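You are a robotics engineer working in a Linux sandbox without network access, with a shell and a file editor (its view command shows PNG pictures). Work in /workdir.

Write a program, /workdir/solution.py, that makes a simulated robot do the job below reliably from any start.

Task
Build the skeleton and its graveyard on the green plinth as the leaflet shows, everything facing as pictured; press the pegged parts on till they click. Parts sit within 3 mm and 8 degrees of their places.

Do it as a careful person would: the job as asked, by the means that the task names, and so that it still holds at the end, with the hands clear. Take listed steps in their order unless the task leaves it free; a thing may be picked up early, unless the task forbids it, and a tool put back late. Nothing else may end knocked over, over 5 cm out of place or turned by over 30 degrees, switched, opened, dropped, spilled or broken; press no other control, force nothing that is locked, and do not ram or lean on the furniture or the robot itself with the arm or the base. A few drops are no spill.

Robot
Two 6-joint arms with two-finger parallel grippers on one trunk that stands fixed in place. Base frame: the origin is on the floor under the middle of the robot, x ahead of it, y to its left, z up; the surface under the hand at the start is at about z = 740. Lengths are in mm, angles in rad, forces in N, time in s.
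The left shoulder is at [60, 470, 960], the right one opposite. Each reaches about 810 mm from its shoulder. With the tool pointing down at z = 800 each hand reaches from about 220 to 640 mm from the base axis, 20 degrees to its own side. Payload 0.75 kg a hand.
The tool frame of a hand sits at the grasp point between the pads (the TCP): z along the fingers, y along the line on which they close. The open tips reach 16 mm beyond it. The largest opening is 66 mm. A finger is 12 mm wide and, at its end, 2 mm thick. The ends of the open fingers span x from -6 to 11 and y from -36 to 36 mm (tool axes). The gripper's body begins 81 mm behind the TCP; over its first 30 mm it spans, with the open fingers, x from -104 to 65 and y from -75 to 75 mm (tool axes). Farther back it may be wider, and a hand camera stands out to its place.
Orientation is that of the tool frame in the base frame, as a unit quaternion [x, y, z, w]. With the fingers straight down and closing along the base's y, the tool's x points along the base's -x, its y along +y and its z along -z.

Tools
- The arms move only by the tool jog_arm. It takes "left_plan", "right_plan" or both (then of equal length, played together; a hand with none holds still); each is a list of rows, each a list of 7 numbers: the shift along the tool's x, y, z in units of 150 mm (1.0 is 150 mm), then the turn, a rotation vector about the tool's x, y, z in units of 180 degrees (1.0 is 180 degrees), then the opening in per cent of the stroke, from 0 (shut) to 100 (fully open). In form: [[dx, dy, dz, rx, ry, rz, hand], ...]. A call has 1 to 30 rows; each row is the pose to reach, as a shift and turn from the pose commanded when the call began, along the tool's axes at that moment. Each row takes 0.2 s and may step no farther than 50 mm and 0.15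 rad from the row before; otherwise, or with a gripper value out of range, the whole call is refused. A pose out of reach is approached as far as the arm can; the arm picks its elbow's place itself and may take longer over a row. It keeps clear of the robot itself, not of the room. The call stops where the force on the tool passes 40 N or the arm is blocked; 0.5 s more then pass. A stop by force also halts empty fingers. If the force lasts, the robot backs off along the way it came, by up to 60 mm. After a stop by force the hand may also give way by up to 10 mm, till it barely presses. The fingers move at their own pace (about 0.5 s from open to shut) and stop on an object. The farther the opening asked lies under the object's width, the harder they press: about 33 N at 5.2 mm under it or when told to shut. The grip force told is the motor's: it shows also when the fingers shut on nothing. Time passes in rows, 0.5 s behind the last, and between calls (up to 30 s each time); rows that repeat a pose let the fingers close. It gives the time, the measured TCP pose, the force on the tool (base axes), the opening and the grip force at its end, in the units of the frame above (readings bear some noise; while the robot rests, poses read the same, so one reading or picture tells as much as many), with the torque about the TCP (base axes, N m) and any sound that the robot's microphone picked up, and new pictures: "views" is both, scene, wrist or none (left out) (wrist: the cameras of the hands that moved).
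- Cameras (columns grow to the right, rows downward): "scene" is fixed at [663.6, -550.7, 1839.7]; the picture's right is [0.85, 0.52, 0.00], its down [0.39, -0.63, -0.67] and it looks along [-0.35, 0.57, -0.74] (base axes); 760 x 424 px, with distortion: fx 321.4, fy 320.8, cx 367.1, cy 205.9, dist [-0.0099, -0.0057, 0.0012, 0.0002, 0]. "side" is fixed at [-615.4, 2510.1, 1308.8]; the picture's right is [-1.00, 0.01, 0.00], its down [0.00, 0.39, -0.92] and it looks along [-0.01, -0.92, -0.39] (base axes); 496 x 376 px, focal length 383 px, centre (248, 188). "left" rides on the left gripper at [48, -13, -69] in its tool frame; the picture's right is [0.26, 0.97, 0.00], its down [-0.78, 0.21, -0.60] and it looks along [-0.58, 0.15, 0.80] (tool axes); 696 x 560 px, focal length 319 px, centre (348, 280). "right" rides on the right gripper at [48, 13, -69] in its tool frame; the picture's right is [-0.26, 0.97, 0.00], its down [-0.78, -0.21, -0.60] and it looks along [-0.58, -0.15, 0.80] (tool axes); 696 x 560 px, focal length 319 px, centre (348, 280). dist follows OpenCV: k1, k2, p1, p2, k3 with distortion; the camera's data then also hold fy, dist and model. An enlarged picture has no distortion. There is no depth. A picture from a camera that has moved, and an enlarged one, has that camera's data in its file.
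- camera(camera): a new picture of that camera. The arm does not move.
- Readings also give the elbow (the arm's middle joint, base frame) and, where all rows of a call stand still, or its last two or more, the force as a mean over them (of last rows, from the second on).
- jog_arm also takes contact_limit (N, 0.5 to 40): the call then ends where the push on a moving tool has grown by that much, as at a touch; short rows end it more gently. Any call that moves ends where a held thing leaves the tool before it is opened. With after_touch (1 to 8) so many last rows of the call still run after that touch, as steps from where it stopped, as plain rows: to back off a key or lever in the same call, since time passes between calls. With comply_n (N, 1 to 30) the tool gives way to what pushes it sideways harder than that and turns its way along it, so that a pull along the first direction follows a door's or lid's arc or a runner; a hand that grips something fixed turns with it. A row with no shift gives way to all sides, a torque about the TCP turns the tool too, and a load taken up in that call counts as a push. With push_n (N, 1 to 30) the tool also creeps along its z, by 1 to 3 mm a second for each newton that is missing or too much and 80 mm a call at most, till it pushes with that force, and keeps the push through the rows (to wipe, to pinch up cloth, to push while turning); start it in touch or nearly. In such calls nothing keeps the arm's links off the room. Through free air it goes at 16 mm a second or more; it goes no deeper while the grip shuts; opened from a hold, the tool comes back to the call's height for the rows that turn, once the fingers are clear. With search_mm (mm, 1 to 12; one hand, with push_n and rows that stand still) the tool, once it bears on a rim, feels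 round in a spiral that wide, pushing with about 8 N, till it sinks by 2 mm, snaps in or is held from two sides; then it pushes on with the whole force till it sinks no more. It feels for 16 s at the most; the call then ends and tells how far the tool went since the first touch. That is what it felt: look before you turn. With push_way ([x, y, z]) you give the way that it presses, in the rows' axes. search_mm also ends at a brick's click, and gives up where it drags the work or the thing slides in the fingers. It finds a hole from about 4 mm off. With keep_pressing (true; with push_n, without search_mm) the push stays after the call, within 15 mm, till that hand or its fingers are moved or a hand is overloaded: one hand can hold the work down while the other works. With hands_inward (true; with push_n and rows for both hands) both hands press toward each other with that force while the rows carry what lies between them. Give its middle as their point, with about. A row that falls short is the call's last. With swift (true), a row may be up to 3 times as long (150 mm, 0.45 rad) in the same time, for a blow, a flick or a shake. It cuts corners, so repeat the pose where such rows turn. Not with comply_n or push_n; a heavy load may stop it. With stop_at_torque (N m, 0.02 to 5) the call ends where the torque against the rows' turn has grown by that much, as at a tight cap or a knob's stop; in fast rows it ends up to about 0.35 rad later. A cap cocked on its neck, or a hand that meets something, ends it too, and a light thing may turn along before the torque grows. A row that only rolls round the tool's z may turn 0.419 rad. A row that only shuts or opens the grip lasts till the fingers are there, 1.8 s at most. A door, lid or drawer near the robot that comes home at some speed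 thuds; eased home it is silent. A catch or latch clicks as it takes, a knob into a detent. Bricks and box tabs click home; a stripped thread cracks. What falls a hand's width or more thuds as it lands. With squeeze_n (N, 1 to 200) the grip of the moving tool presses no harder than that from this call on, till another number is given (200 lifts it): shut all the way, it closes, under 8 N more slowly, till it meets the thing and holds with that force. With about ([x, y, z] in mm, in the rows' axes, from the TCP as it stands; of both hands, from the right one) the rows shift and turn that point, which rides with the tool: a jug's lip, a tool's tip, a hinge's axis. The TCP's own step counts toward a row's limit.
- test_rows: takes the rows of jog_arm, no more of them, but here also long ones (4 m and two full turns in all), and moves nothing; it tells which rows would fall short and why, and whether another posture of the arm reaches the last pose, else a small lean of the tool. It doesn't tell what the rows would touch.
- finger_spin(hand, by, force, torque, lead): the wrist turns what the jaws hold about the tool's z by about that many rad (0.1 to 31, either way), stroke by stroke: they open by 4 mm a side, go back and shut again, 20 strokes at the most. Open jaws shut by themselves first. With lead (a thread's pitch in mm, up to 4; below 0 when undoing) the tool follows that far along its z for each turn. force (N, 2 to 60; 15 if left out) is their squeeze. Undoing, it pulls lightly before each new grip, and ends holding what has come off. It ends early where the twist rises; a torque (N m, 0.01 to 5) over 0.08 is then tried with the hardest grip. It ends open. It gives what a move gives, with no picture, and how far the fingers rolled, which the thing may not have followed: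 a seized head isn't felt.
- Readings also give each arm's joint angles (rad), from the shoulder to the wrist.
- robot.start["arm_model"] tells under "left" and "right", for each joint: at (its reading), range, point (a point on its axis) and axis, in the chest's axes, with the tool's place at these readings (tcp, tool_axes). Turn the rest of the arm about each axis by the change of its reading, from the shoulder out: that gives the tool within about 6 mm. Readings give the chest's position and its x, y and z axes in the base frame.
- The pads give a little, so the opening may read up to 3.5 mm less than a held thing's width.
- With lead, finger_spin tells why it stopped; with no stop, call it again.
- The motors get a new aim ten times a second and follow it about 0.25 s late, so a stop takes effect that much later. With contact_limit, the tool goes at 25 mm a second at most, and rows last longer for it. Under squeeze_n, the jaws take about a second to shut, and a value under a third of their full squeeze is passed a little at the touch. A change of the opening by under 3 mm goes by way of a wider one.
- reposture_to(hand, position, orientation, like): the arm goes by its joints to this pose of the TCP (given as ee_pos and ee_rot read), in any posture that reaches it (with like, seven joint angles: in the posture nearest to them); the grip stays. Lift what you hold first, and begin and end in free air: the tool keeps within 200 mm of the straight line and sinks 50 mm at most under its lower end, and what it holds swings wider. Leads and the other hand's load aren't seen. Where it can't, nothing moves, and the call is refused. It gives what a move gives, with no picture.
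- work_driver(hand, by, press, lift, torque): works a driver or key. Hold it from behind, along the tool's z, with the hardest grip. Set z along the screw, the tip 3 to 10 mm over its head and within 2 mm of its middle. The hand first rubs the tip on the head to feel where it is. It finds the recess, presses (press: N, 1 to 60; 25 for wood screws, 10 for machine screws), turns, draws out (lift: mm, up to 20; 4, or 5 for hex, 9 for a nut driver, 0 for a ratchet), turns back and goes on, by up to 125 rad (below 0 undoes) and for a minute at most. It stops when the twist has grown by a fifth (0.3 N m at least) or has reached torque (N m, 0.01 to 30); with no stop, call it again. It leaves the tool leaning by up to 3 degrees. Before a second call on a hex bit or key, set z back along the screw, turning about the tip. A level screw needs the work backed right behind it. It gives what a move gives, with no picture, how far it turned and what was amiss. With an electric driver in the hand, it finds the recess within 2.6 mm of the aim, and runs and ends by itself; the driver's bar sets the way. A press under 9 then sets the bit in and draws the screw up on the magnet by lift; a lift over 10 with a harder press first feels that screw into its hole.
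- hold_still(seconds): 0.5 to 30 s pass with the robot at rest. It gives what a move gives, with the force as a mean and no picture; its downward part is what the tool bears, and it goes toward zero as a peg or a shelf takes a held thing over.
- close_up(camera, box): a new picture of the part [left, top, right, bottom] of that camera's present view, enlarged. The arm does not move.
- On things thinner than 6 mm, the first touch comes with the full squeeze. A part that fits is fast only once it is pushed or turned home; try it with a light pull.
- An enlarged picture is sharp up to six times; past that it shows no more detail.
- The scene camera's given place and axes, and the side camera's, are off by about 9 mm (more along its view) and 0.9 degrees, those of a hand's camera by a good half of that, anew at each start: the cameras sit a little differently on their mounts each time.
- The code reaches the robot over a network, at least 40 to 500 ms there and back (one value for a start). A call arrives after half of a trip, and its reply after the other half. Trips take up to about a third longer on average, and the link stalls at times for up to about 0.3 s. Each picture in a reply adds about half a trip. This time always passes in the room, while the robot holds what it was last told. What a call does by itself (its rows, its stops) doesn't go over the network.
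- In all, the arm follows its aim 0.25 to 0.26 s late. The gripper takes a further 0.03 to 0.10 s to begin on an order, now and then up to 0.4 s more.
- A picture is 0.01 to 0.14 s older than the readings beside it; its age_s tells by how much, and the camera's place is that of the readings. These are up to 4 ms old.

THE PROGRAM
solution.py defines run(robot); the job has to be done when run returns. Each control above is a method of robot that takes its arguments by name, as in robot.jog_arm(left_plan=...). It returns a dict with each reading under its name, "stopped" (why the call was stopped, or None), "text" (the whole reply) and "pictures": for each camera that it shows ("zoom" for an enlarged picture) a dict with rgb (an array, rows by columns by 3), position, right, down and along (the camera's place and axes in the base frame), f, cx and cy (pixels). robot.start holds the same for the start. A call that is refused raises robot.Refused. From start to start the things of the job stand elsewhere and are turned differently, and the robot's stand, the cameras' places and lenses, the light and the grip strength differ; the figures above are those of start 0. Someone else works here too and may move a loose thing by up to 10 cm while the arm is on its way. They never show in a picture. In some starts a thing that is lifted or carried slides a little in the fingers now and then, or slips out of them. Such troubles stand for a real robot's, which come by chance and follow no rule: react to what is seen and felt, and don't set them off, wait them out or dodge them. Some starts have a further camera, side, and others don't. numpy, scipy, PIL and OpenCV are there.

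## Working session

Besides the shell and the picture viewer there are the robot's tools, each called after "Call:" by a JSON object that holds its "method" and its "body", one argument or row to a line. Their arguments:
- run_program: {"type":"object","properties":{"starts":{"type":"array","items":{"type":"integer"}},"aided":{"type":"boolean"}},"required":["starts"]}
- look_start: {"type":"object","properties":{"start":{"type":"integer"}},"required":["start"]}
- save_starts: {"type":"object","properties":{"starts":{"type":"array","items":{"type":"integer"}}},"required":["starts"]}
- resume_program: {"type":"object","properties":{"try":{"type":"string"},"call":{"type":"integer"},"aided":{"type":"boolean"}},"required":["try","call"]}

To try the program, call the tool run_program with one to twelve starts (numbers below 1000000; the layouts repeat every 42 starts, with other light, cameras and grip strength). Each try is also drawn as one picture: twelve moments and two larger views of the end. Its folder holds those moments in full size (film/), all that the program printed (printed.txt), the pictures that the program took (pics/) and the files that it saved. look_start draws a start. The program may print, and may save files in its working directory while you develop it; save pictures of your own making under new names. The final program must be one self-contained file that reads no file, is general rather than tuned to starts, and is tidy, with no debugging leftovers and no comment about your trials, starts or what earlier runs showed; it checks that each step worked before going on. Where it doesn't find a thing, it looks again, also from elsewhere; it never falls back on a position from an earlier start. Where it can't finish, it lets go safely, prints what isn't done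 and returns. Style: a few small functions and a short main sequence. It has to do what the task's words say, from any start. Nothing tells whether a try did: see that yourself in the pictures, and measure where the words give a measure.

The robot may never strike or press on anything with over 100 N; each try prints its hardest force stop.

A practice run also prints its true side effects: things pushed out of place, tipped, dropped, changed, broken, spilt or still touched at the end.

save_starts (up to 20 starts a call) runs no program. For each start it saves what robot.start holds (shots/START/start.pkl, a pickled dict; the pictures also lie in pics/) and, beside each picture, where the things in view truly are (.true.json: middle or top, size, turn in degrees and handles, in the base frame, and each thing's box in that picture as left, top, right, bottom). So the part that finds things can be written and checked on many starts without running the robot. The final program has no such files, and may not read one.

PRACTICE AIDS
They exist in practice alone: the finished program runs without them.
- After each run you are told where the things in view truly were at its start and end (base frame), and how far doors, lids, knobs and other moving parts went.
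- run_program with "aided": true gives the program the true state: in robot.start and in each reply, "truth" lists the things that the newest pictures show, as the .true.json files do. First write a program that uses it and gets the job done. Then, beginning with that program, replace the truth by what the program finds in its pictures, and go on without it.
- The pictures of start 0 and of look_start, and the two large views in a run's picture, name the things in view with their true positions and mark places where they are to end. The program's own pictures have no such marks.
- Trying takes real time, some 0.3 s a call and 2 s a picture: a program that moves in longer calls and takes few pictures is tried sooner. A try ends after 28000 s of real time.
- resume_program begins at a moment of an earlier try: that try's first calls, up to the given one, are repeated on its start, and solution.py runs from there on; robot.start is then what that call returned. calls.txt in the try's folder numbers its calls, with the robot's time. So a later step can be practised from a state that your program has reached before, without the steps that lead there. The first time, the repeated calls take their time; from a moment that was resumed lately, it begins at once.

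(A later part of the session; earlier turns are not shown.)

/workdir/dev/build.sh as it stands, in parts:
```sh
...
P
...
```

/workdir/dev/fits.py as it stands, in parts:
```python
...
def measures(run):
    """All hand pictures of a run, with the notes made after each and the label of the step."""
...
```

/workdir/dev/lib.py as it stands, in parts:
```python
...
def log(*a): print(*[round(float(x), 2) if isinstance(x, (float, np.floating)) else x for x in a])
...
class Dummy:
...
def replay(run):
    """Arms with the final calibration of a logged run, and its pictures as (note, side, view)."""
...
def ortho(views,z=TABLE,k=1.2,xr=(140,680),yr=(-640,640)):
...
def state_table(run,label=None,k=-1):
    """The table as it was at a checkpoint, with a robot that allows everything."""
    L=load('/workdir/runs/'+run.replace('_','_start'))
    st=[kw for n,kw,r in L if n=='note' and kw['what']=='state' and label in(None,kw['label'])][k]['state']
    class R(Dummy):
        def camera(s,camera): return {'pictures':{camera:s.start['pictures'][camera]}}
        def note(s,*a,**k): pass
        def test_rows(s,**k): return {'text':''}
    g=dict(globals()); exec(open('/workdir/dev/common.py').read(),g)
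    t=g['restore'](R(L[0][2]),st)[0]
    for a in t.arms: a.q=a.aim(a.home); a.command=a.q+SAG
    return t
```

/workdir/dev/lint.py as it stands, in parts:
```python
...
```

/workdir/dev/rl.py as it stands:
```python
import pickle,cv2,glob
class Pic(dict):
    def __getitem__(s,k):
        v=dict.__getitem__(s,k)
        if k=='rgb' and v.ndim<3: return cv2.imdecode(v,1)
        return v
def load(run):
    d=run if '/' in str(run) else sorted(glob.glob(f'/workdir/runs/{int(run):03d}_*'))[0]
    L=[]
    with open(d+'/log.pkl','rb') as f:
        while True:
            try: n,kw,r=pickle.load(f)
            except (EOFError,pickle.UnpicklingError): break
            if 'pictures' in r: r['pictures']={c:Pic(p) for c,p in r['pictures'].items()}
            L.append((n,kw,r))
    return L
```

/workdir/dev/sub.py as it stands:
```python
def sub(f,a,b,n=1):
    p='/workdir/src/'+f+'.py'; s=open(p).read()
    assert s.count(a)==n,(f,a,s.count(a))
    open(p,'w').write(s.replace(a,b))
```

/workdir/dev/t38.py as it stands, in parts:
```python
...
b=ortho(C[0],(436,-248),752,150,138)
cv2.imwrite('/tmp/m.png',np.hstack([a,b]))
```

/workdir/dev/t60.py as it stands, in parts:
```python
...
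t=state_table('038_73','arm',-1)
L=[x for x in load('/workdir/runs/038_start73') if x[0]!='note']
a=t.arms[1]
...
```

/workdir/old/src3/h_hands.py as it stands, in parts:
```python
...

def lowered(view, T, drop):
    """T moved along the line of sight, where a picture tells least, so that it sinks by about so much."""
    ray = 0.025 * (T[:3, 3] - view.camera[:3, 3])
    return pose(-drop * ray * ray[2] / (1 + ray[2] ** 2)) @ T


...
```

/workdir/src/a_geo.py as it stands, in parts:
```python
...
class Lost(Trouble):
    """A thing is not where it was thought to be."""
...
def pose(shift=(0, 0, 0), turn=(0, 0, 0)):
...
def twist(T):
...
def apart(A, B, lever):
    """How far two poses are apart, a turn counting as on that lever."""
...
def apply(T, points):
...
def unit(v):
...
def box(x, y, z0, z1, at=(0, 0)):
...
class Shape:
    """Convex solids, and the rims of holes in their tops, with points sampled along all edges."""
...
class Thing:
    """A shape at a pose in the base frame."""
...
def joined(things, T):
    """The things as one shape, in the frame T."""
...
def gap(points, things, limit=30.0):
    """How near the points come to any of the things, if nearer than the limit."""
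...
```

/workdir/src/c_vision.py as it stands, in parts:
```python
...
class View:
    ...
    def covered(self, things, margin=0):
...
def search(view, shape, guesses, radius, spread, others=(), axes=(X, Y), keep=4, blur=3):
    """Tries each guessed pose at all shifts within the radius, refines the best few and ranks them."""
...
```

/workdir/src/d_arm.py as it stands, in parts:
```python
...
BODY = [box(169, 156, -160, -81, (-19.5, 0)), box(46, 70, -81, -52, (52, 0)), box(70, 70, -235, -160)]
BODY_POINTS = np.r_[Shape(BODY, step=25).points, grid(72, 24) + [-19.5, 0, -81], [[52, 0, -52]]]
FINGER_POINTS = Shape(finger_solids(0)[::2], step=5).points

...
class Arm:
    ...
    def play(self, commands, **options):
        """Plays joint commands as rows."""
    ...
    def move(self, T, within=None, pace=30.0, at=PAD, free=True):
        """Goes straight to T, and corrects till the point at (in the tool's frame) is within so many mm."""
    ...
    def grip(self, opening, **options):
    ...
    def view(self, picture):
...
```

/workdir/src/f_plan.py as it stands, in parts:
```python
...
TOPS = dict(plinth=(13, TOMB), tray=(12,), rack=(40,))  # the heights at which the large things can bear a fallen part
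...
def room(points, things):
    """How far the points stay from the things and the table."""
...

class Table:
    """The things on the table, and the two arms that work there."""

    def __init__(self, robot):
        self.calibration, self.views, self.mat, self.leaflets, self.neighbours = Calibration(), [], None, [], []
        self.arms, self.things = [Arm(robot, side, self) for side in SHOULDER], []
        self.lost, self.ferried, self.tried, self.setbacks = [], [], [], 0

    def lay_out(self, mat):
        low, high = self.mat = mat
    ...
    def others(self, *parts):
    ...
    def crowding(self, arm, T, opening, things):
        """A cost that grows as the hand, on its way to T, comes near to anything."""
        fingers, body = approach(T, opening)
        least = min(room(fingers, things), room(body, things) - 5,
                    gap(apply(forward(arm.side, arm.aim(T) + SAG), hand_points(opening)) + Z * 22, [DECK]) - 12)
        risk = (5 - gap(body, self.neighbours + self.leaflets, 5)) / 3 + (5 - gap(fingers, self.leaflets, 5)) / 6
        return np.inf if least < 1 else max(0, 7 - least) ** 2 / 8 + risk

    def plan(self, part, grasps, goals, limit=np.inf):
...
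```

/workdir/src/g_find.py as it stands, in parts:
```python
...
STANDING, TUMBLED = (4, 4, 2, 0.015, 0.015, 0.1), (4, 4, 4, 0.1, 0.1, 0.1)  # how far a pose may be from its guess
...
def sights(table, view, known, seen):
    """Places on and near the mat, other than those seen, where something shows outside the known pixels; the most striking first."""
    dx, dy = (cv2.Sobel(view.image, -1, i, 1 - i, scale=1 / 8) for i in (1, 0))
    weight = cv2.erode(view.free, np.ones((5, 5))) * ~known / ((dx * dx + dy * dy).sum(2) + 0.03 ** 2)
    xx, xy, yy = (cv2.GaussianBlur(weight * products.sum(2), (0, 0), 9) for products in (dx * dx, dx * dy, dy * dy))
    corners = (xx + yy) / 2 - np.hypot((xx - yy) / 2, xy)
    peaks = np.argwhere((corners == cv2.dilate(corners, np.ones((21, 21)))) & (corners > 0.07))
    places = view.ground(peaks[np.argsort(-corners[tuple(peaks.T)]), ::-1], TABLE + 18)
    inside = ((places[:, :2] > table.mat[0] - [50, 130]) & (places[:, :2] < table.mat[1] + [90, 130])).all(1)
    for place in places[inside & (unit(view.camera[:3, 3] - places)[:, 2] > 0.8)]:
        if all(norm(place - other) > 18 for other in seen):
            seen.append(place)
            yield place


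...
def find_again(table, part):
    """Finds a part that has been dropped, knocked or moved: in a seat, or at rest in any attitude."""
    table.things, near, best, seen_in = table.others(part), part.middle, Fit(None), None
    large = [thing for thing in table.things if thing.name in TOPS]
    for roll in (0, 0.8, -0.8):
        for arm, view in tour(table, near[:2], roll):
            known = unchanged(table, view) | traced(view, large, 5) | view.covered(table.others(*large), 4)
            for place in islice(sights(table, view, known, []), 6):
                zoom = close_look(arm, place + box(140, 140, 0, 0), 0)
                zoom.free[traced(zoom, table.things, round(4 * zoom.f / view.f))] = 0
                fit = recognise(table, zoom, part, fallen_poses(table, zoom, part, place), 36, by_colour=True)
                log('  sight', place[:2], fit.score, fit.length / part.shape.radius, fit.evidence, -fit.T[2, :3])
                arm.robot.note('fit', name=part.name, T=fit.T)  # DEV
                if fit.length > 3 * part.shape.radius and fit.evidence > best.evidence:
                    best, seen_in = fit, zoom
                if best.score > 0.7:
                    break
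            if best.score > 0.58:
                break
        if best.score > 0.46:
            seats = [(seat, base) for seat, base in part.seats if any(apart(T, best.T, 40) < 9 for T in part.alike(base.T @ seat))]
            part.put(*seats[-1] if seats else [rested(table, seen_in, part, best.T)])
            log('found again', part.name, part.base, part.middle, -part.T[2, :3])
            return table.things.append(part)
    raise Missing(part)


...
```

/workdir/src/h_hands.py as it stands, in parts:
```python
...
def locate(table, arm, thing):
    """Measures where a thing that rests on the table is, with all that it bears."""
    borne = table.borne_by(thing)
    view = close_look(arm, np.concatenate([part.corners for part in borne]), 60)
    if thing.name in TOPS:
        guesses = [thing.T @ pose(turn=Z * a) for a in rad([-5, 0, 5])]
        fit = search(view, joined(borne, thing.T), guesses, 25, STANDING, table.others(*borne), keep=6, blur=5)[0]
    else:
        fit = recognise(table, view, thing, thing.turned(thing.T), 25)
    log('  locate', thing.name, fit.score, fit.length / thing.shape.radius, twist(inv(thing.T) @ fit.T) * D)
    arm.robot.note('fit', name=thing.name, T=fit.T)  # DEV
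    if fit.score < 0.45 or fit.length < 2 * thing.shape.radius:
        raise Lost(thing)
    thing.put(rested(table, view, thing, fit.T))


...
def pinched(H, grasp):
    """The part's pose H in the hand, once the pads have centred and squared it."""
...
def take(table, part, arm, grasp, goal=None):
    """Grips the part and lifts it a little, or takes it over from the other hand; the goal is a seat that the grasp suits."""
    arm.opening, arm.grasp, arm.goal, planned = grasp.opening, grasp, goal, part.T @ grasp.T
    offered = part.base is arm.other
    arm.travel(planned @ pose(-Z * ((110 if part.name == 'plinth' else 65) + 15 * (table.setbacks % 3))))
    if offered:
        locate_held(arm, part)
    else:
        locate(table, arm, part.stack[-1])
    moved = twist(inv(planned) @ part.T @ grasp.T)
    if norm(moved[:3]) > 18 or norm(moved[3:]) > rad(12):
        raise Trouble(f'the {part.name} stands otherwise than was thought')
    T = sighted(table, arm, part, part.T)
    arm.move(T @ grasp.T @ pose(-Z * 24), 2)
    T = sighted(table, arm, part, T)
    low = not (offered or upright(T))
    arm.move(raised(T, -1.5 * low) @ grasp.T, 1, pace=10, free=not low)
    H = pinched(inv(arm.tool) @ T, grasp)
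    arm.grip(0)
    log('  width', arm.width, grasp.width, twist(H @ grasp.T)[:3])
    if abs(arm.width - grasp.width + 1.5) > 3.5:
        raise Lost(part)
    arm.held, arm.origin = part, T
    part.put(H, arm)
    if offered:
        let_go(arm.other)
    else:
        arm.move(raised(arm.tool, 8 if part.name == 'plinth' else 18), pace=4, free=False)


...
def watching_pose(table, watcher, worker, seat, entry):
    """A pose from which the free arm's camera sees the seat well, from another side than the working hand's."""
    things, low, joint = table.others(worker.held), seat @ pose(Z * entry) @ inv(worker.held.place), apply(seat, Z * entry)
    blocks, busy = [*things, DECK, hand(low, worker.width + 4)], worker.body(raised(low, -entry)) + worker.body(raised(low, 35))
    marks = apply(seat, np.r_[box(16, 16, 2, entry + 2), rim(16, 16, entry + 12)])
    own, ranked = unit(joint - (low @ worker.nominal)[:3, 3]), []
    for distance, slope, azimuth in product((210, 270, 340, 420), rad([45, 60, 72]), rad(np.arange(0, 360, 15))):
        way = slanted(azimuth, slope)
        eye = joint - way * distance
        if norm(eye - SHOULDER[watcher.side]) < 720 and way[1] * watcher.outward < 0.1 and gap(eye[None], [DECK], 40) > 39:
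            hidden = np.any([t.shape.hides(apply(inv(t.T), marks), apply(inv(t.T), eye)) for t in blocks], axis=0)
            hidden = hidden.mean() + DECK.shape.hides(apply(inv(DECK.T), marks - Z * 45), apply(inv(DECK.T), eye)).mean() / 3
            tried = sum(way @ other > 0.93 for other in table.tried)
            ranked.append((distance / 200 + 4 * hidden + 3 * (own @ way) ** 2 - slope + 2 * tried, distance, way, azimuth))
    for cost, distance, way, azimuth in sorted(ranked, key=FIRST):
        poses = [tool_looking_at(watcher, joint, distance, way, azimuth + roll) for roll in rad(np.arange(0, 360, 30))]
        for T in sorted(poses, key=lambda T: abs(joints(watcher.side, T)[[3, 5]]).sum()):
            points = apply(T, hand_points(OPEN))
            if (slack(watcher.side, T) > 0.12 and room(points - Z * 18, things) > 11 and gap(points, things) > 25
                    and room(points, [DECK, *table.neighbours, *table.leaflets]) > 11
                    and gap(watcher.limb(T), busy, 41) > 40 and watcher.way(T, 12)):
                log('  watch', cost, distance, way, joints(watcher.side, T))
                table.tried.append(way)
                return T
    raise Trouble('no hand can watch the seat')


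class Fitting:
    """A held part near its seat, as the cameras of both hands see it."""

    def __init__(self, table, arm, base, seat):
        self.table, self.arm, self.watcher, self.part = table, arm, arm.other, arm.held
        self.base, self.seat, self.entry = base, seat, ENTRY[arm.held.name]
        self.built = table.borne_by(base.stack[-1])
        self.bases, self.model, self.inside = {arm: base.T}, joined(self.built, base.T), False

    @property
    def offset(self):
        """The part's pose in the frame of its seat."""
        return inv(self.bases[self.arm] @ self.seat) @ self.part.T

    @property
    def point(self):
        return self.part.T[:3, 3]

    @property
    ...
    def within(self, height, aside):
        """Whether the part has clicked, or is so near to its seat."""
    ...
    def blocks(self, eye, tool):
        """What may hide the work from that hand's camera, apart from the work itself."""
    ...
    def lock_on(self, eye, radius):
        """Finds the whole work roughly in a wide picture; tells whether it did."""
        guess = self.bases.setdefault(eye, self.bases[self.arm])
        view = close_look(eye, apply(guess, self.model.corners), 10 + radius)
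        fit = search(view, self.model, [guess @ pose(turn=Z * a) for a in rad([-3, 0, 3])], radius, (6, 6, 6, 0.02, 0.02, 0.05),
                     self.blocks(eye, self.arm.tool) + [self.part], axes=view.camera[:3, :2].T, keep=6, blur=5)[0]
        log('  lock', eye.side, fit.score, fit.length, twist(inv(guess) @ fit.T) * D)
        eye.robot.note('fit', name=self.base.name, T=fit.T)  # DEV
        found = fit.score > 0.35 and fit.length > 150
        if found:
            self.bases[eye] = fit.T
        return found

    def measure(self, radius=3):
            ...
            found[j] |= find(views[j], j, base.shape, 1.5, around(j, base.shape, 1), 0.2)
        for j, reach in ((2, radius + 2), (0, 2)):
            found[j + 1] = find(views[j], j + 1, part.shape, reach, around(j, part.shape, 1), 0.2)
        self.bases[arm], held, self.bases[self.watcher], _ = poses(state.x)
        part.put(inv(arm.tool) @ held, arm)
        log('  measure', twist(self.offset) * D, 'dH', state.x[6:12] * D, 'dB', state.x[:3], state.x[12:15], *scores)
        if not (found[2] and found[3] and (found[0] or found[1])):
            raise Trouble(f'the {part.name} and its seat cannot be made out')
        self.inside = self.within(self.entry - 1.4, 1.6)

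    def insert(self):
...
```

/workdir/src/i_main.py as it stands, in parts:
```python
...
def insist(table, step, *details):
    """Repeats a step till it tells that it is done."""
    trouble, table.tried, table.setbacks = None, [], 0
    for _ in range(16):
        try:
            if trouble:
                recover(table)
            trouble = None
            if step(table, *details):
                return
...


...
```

```bash
cd /workdir/dev; export OMP_NUM_THREADS=1; cat > _e.py <<'E'
from sub import sub
# body clearance
sub('f_plan', '''class Table:
''', '''def elbow_room(T, things):
    """How far the things stay from the body of the hand at the tool pose T, and on its way there."""
    return gap(np.concatenate([apply(thing.T, thing.shape.some) for thing in things]), [Thing(WAKE, T)])


class Table:
''')
sub('d_arm', '''FINGER_POINTS =''', '''WAKE = Shape([box(169, 156, -230, -81, (-19.5, 0)), BODY[1]], step=500)
FINGER_POINTS =''')
sub('f_plan', '''        least = min(room(fingers, things), room(body, things) - 5,
''', '''        least = min(room(fingers, things), room(body, things) - 5, elbow_room(T, things) - 4,
''')
sub('f_plan', '''        return np.inf if least < 1 else max(0, 7 - least) ** 2 / 8 + risk
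''', '''        return np.inf if least < 1 else max(0, 7 - least) ** 2 / 8 + risk + 4 * sum(apart(T, old, 100) < 25 for old in self.shunned)
''')
sub('f_plan', "self.lost, self.ferried, self.tried, self.setbacks = [], [], [], 0", "self.lost, self.ferried, self.tried, self.shunned, self.setbacks = [], [], [], [], 0")
sub('h_hands', "room(points - Z * 18, things) > 11 and gap(points, things) > 25\n", "room(points - Z * 18, things) > 11 and gap(points, things) > 25\n                    and elbow_room(T, things) > 20")
sub('h_hands', "and elbow_room(T, things) > 20                    and room", "and elbow_room(T, things) > 20 and room")
sub('h_hands', '''    H = pinched(inv(arm.tool) @ T, grasp)
    arm.grip(0)
    log('  width', arm.width, grasp.width, twist(H @ grasp.T)[:3])
    if abs(arm.width - grasp.width + 1.5) > 3.5:
        raise Lost(part)
''', '''    H = pinched(inv(arm.tool) @ T, grasp)
    arm.grip(0)
    log('  width', arm.width, grasp.width, twist(H @ grasp.T)[:3])
    if abs(arm.width - grasp.width + 1.5) > 3.5:
        table.shunned.append(planned)
        raise Lost(part)
''')
# tracking
sub('g_find', '''def lowered(''', '''def track(view, shape, T, radius, spread, others, axes=(X, Y)):
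    """The best fit right at the pose T, where the shape is thought to be, or within the radius."""
    guesses = [T @ pose(turn=Z * a) for a in rad([-4, 0, 4])]
    fits = [search(view, shape, guesses, reach, spread, others, axes, keep, 5)[0] for reach, keep in ((radius, 5), (3, 1))]
    return max(fits, key=lambda fit: fit.evidence)


def lowered(''')
sub('h_hands', '''        guesses = [thing.T @ pose(turn=Z * a) for a in rad([-5, 0, 5])]
        fit = search(view, joined(borne, thing.T), guesses, 25, STANDING, table.others(*borne), keep=6, blur=5)[0]
''', '''        fit = track(view, joined(borne, thing.T), thing.T, 25, STANDING, table.others(*borne))
''')
sub('h_hands', '''        fit = search(view, self.model, [guess @ pose(turn=Z * a) for a in rad([-3, 0, 3])], radius, (6, 6, 6, 0.02, 0.02, 0.05),
                     self.blocks(eye, self.arm.tool) + [self.part], axes=view.camera[:3, :2].T, keep=6, blur=5)[0]
''', '''        hidden = self.blocks(eye, self.arm.tool) + [self.part]
        fit = track(view, self.model, guess, radius, (6, 6, 6, 0.02, 0.02, 0.05), hidden, view.camera[:3, :2].T)
''')
# hearing
sub('h_hands', '''        self.inside = self.within(self.entry - 1.4, 1.6)
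''', '''        if self.height < self.entry:
            arm.listen()
        self.inside = self.within(self.entry - 1.4, 1.6) or self.within(self.entry - 3.5, 3.5)
''')
sub('d_arm', '''    @property
    def sight(self):''', '''    def listen(self):
        """Takes in what has been heard since the last move."""
        self.play([self.command])

    @property
    def sight(self):''')
# finding again
sub('g_find', '''    large = [thing for thing in table.things if thing.name in TOPS]
''', '''    large = [thing for thing in table.things if thing.name in TOPS]
    haunts = [part] + [Thing(part.shape, base.T @ seat) for seat, base in part.seats]
''')
sub('g_find', '''            for place in islice(sights(table, view, known, []), 6):
''', '''            for place in islice(sights(table, view, known & ~view.covered(haunts, 8), []), 7):
''')
sub('g_find', "table.mat[1] + [90, 130]", "table.mat[1] + [45, 130]")
sub('i_main', "trouble, table.tried, table.setbacks = None, [], 0", "trouble, table.tried, table.shunned, table.setbacks = None, [], [], 0")
E
python _e.py; grep -n "elbow_room" -A2 ../src/h_hands.py; python - <<'E'
from lib import *
for r in ('038_73','038_57','038_70'):
    print(state_table(r,k=0).mat)
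E
grep -h "^found [a-z]* \[" ../runs/038_*/out.txt | awk '{gsub(/\[/,""); print $3, $2}' | sort -n | tail -5;  (python t45.py $(seq 0 20) > /tmp/d1.txt 2>&1 &); python t45.py $(seq 21 41) > /tmp/d2.txt 2>&1; sleep 15; cat /tmp/d1.txt /tmp/d2.txt
```

```text
189:                    and elbow_room(T, things) > 20 and room(points, [DECK, *table.neighbours, *table.leaflets]) > 11
190-                    and gap(watcher.limb(T), busy, 41) > 40 and watcher.way(T, 12)):
191-                log('  watch', cost, distance, way, joints(watcher.side, T))
[[ 187.5 -487.5]
 [ 547.5   97.5]]
[[ 192.5 -387.5]
 [ 552.5  202.5]]
[[ 242.5  -487.27]
 [ 607.5   107.5 ]]
552.8 raven
555. pumpkin
591.8 pumpkin
609.5 backbone
639.3 hat
0 sku> pli> pum> 5
1 pum> pli> 4
2 rib> rav> bac> pli> 8
3 pel> rav> pli> pum> sku> 7
4 pel> rav> pli> pum> 8
5 rav> pli> pum> 5
6 pli> rav> sku> [arm 12] 6
7 rib> sku> pli> rav> bac> 7
8 rib> bac> pli> rav> 9
9 rib> sku> pli> [pum 18] pum> 8
10 sku> bac> pli> 6
11 pel> sku> pli> 5
12 pli> pum> rav> 5
13 rib> pli> pum> 7
14 pel> sku> pli> 5
15 rib> pel> pum> pli> [bac 20] bac> 9
16 rib> pel> pli> bac> 6
17 sku> pli> pum> 7
18 pel> sku> pli> 4
19 rib> pel> pli> rav>(w11) 6
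20 pel> pli> pum> sku> 6
21 sku> pli> bac> 6
22 rib> pel> rav> pli> pum> 8
23 rib> pel> pli> pum> 7
24 pel> sku> rav> pli> pum> 10
25 rib> pel> sku> pli> 9
26 pel> rav> pli> pum> 6
27 rib> pel> pli> rav> 6
28 rib> pel> bac> pli> rav> [leg 11] [arm 12] 9
29 rib> sku> rav> pli> [pel 12] pel>(w11) 7
30 rib>(w8) pli> rav> 5
31 rib> sku> bac> pli> [pel 9] pel>(w11) 11
32 rib> pel> pli> pum> [arm 12] 5
33 sku> pli> [pum 18] pum> 8
34 sku> hat> pli> 9
35 pli> rav> 4
36 sku> rav> pli> [arm 12] 5
37 rib> pel> sku> pli> pum> 12
38 sku> rav> pli> 4
39 sku> pli> pum> 5
40 rib> sku> rav> bac> pli> 10
41 pel> pli> rav> [arm 12] 4
```

```bash
cd /workdir/dev; export OMP_NUM_THREADS=1; rm -f /tmp/m.png; python - <<'E'
from lib import *
ims=[]
for r,pts in (('038_start57',[(600,21)]),('038_start73',[(651,-280),(627,-284)]),('038_start51',[])):
    L,cal,arms,V=replay('/workdir/runs/'+r)
    im=ortho(V[:8],k=.9,xr=(380,760),yr=(-700,600))
    for x,y in pts: cv2.circle(im,(int((600-y)*.9),int((760-x)*.9)),14,(255,0,255),1)
    ims.append(im)
cv2.imwrite('/tmp/m.png',np.concatenate(ims))
E
```

```text
bash: 11024 Killed                     python - <<'E'
from lib import *
ims=[]
for r,pts in (('038_start57',[(600,21)]),('038_start73',[(651,-280),(627,-284)]),('038_start51',[])):
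    L,cal,arms,V=replay('/workdir/runs/'+r)
    im=ortho(V[:8],k=.9,xr=(380,760),yr=(-700,600))
    for x,y in pts: cv2.circle(im,(int((600-y)*.9),int((760-x)*.9)),14,(255,0,255),1)
    ims.append(im)
cv2.imwrite('/tmp/m.png',np.concatenate(ims))
E
```

View /tmp/m.png

```text
The path /tmp/m.png does not exist. Please provide a valid path.
```

```bash
cd /workdir/dev; export OMP_NUM_THREADS=1; rm -f /tmp/m.png; python - <<'E'
from fits import *
ims=[]
for r,pts in (('038_start57',[(600,21)]),('038_start73',[(651,-280),(627,-284)]),('038_start51',[])):
    V=measures('/workdir/runs/'+r)[:8]
    im=ortho(V,k=.9,xr=(380,760),yr=(-700,600)); del V
    for x,y in pts: cv2.circle(im,(int((600-y)*.9),int((760-x)*.9)),14,(255,0,255),1)
    ims.append(im)
cv2.imwrite('/tmp/m.png',np.concatenate(ims))
E
```

```text
(no output)
```

View /tmp/m.png

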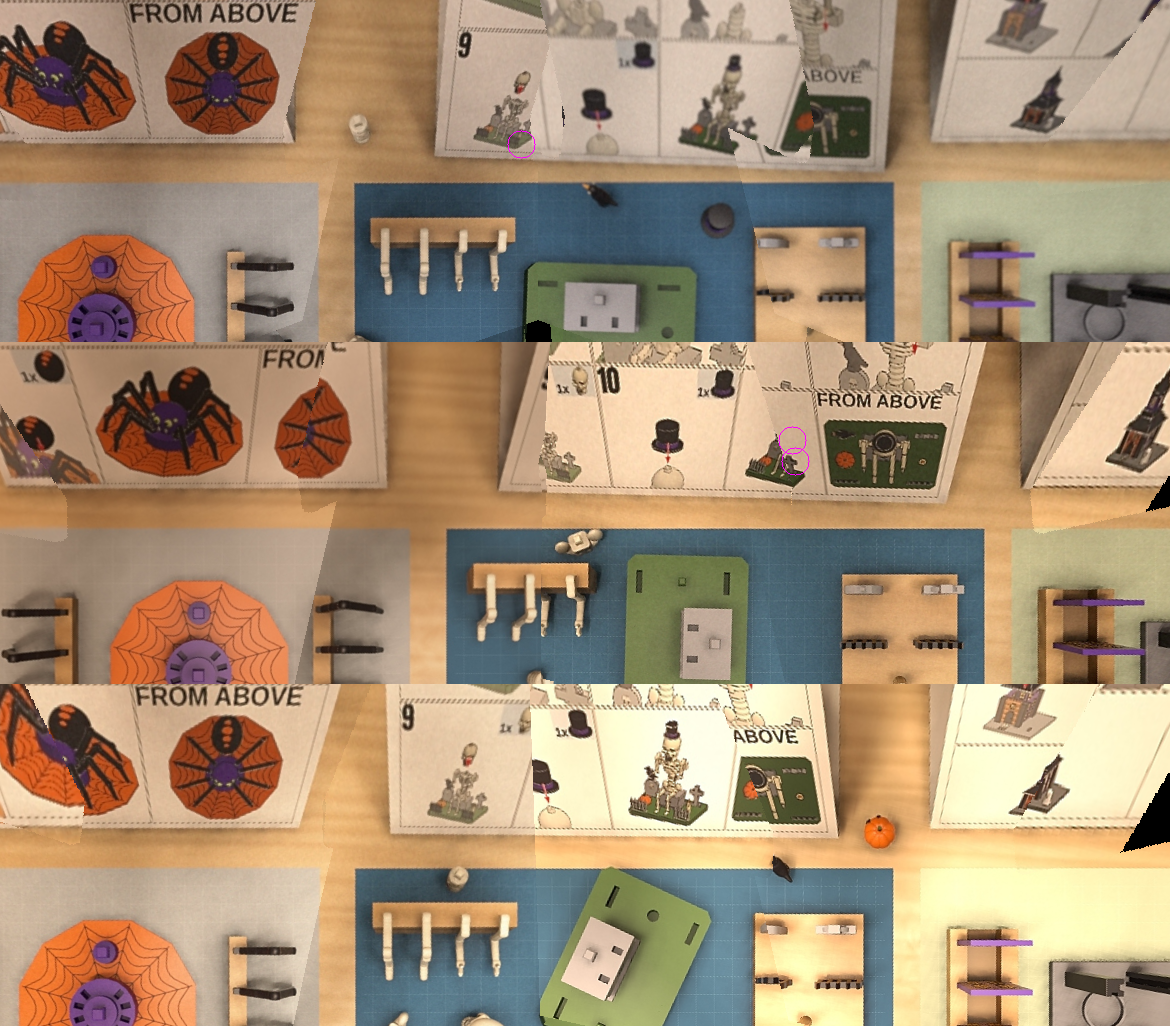

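```bash
cd /workdir/dev; export OMP_NUM_THREADS=1; cat > _e.py <<'E'
from sub import sub
sub('g_find', '''    inside = ((places[:, :2] > table.mat[0] - [50, 130]) & (places[:, :2] < table.mat[1] + [45, 130])).all(1)
    for place in places[inside & (unit(view.camera[:3, 3] - places)[:, 2] > 0.8)]:
''', '''    inside = ((places[:, :2] > table.mat[0] - [50, 130]) & (places[:, :2] < table.mat[1] + [90, 130])).all(1)
    printed = (places[:, 0] > table.mat[1, 0] + 35) & (abs(places[:, 1] - table.mat[:, 1].mean()) < 215)
    for place in places[inside & ~printed & (unit(view.camera[:3, 3] - places)[:, 2] > 0.8)]:
''')
E
python _e.py; cd ..; dev/build.sh dev/m10.py; python dev/lint.py; head -30 runs/038_start51/calls.txt | cut -c1-150; sed -n 400,440p runs/038_start51/calls.txt | cut -c1-150; ls runs/038_start51; du -sh runs; df -h /workdir | tail -1
```

```text
2053 solution.py
undefined set()
unused {'run', 'true_pose'}
1 2.0 s jog_arm
2 2.8 s reposture_to
3 2.9 s test_rows
4 6.3 s jog_arm
5 8.3 s jog_arm
6 9.1 s reposture_to
7 9.2 s test_rows
8 12.4 s jog_arm
9 12.4 s camera
10 12.6 s test_rows
11 16.0 s jog_arm
12 16.0 s camera
13 16.2 s test_rows
14 19.0 s jog_arm
15 19.0 s camera
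16 19.2 s test_rows
17 22.4 s jog_arm
18 22.4 s camera
19 22.6 s test_rows
20 25.6 s jog_arm
21 25.7 s test_rows
22 27.8 s jog_arm
23 27.9 s camera
24 28.1 s test_rows
25 31.4 s jog_arm
26 31.5 s camera
27 31.7 s test_rows
28 34.5 s jog_arm
29 34.5 s camera
30 34.7 s test_rows
400 741.8 s close_up
401 742.6 s close_up
402 743.2 s test_rows
403 743.3 s test_rows
404 748.5 s jog_arm
405 748.6 s test_rows
406 754.2 s jog_arm
407 754.3 s test_rows
408 754.4 s test_rows
409 754.5 s test_rows
410 759.9 s jog_arm
411 760.0 s close_up
412 760.3 s close_up
413 762.6 s jog_arm
414 762.7 s close_up
415 765.2 s jog_arm
416 766.7 s jog_arm
417 768.1 s jog_arm
418 769.7 s jog_arm
419 771.1 s jog_arm
420 773.9 s jog_arm
421 774.0 s test_rows
422 780.4 s jog_arm
423 780.4 s close_up
424 783.4 s jog_arm
425 784.8 s jog_arm
426 786.2 s jog_arm
427 787.2 s test_rows
428 787.5 s test_rows
429 794.1 s jog_arm
430 795.5 s jog_arm
431 795.5 s close_up
432 796.5 s close_up
433 797.2 s close_up
434 800.8 s jog_arm
435 803.0 s jog_arm
436 804.9 s jog_arm
437 805.0 s close_up
438 805.6 s close_up
439 808.4 s jog_arm
440 810.3 s jog_arm
calls.txt
film
film.png
log.pkl
out.txt
pics
printed.txt
solution.py
12G	runs
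/dev/vda        252G   14G   68G  17% /
```

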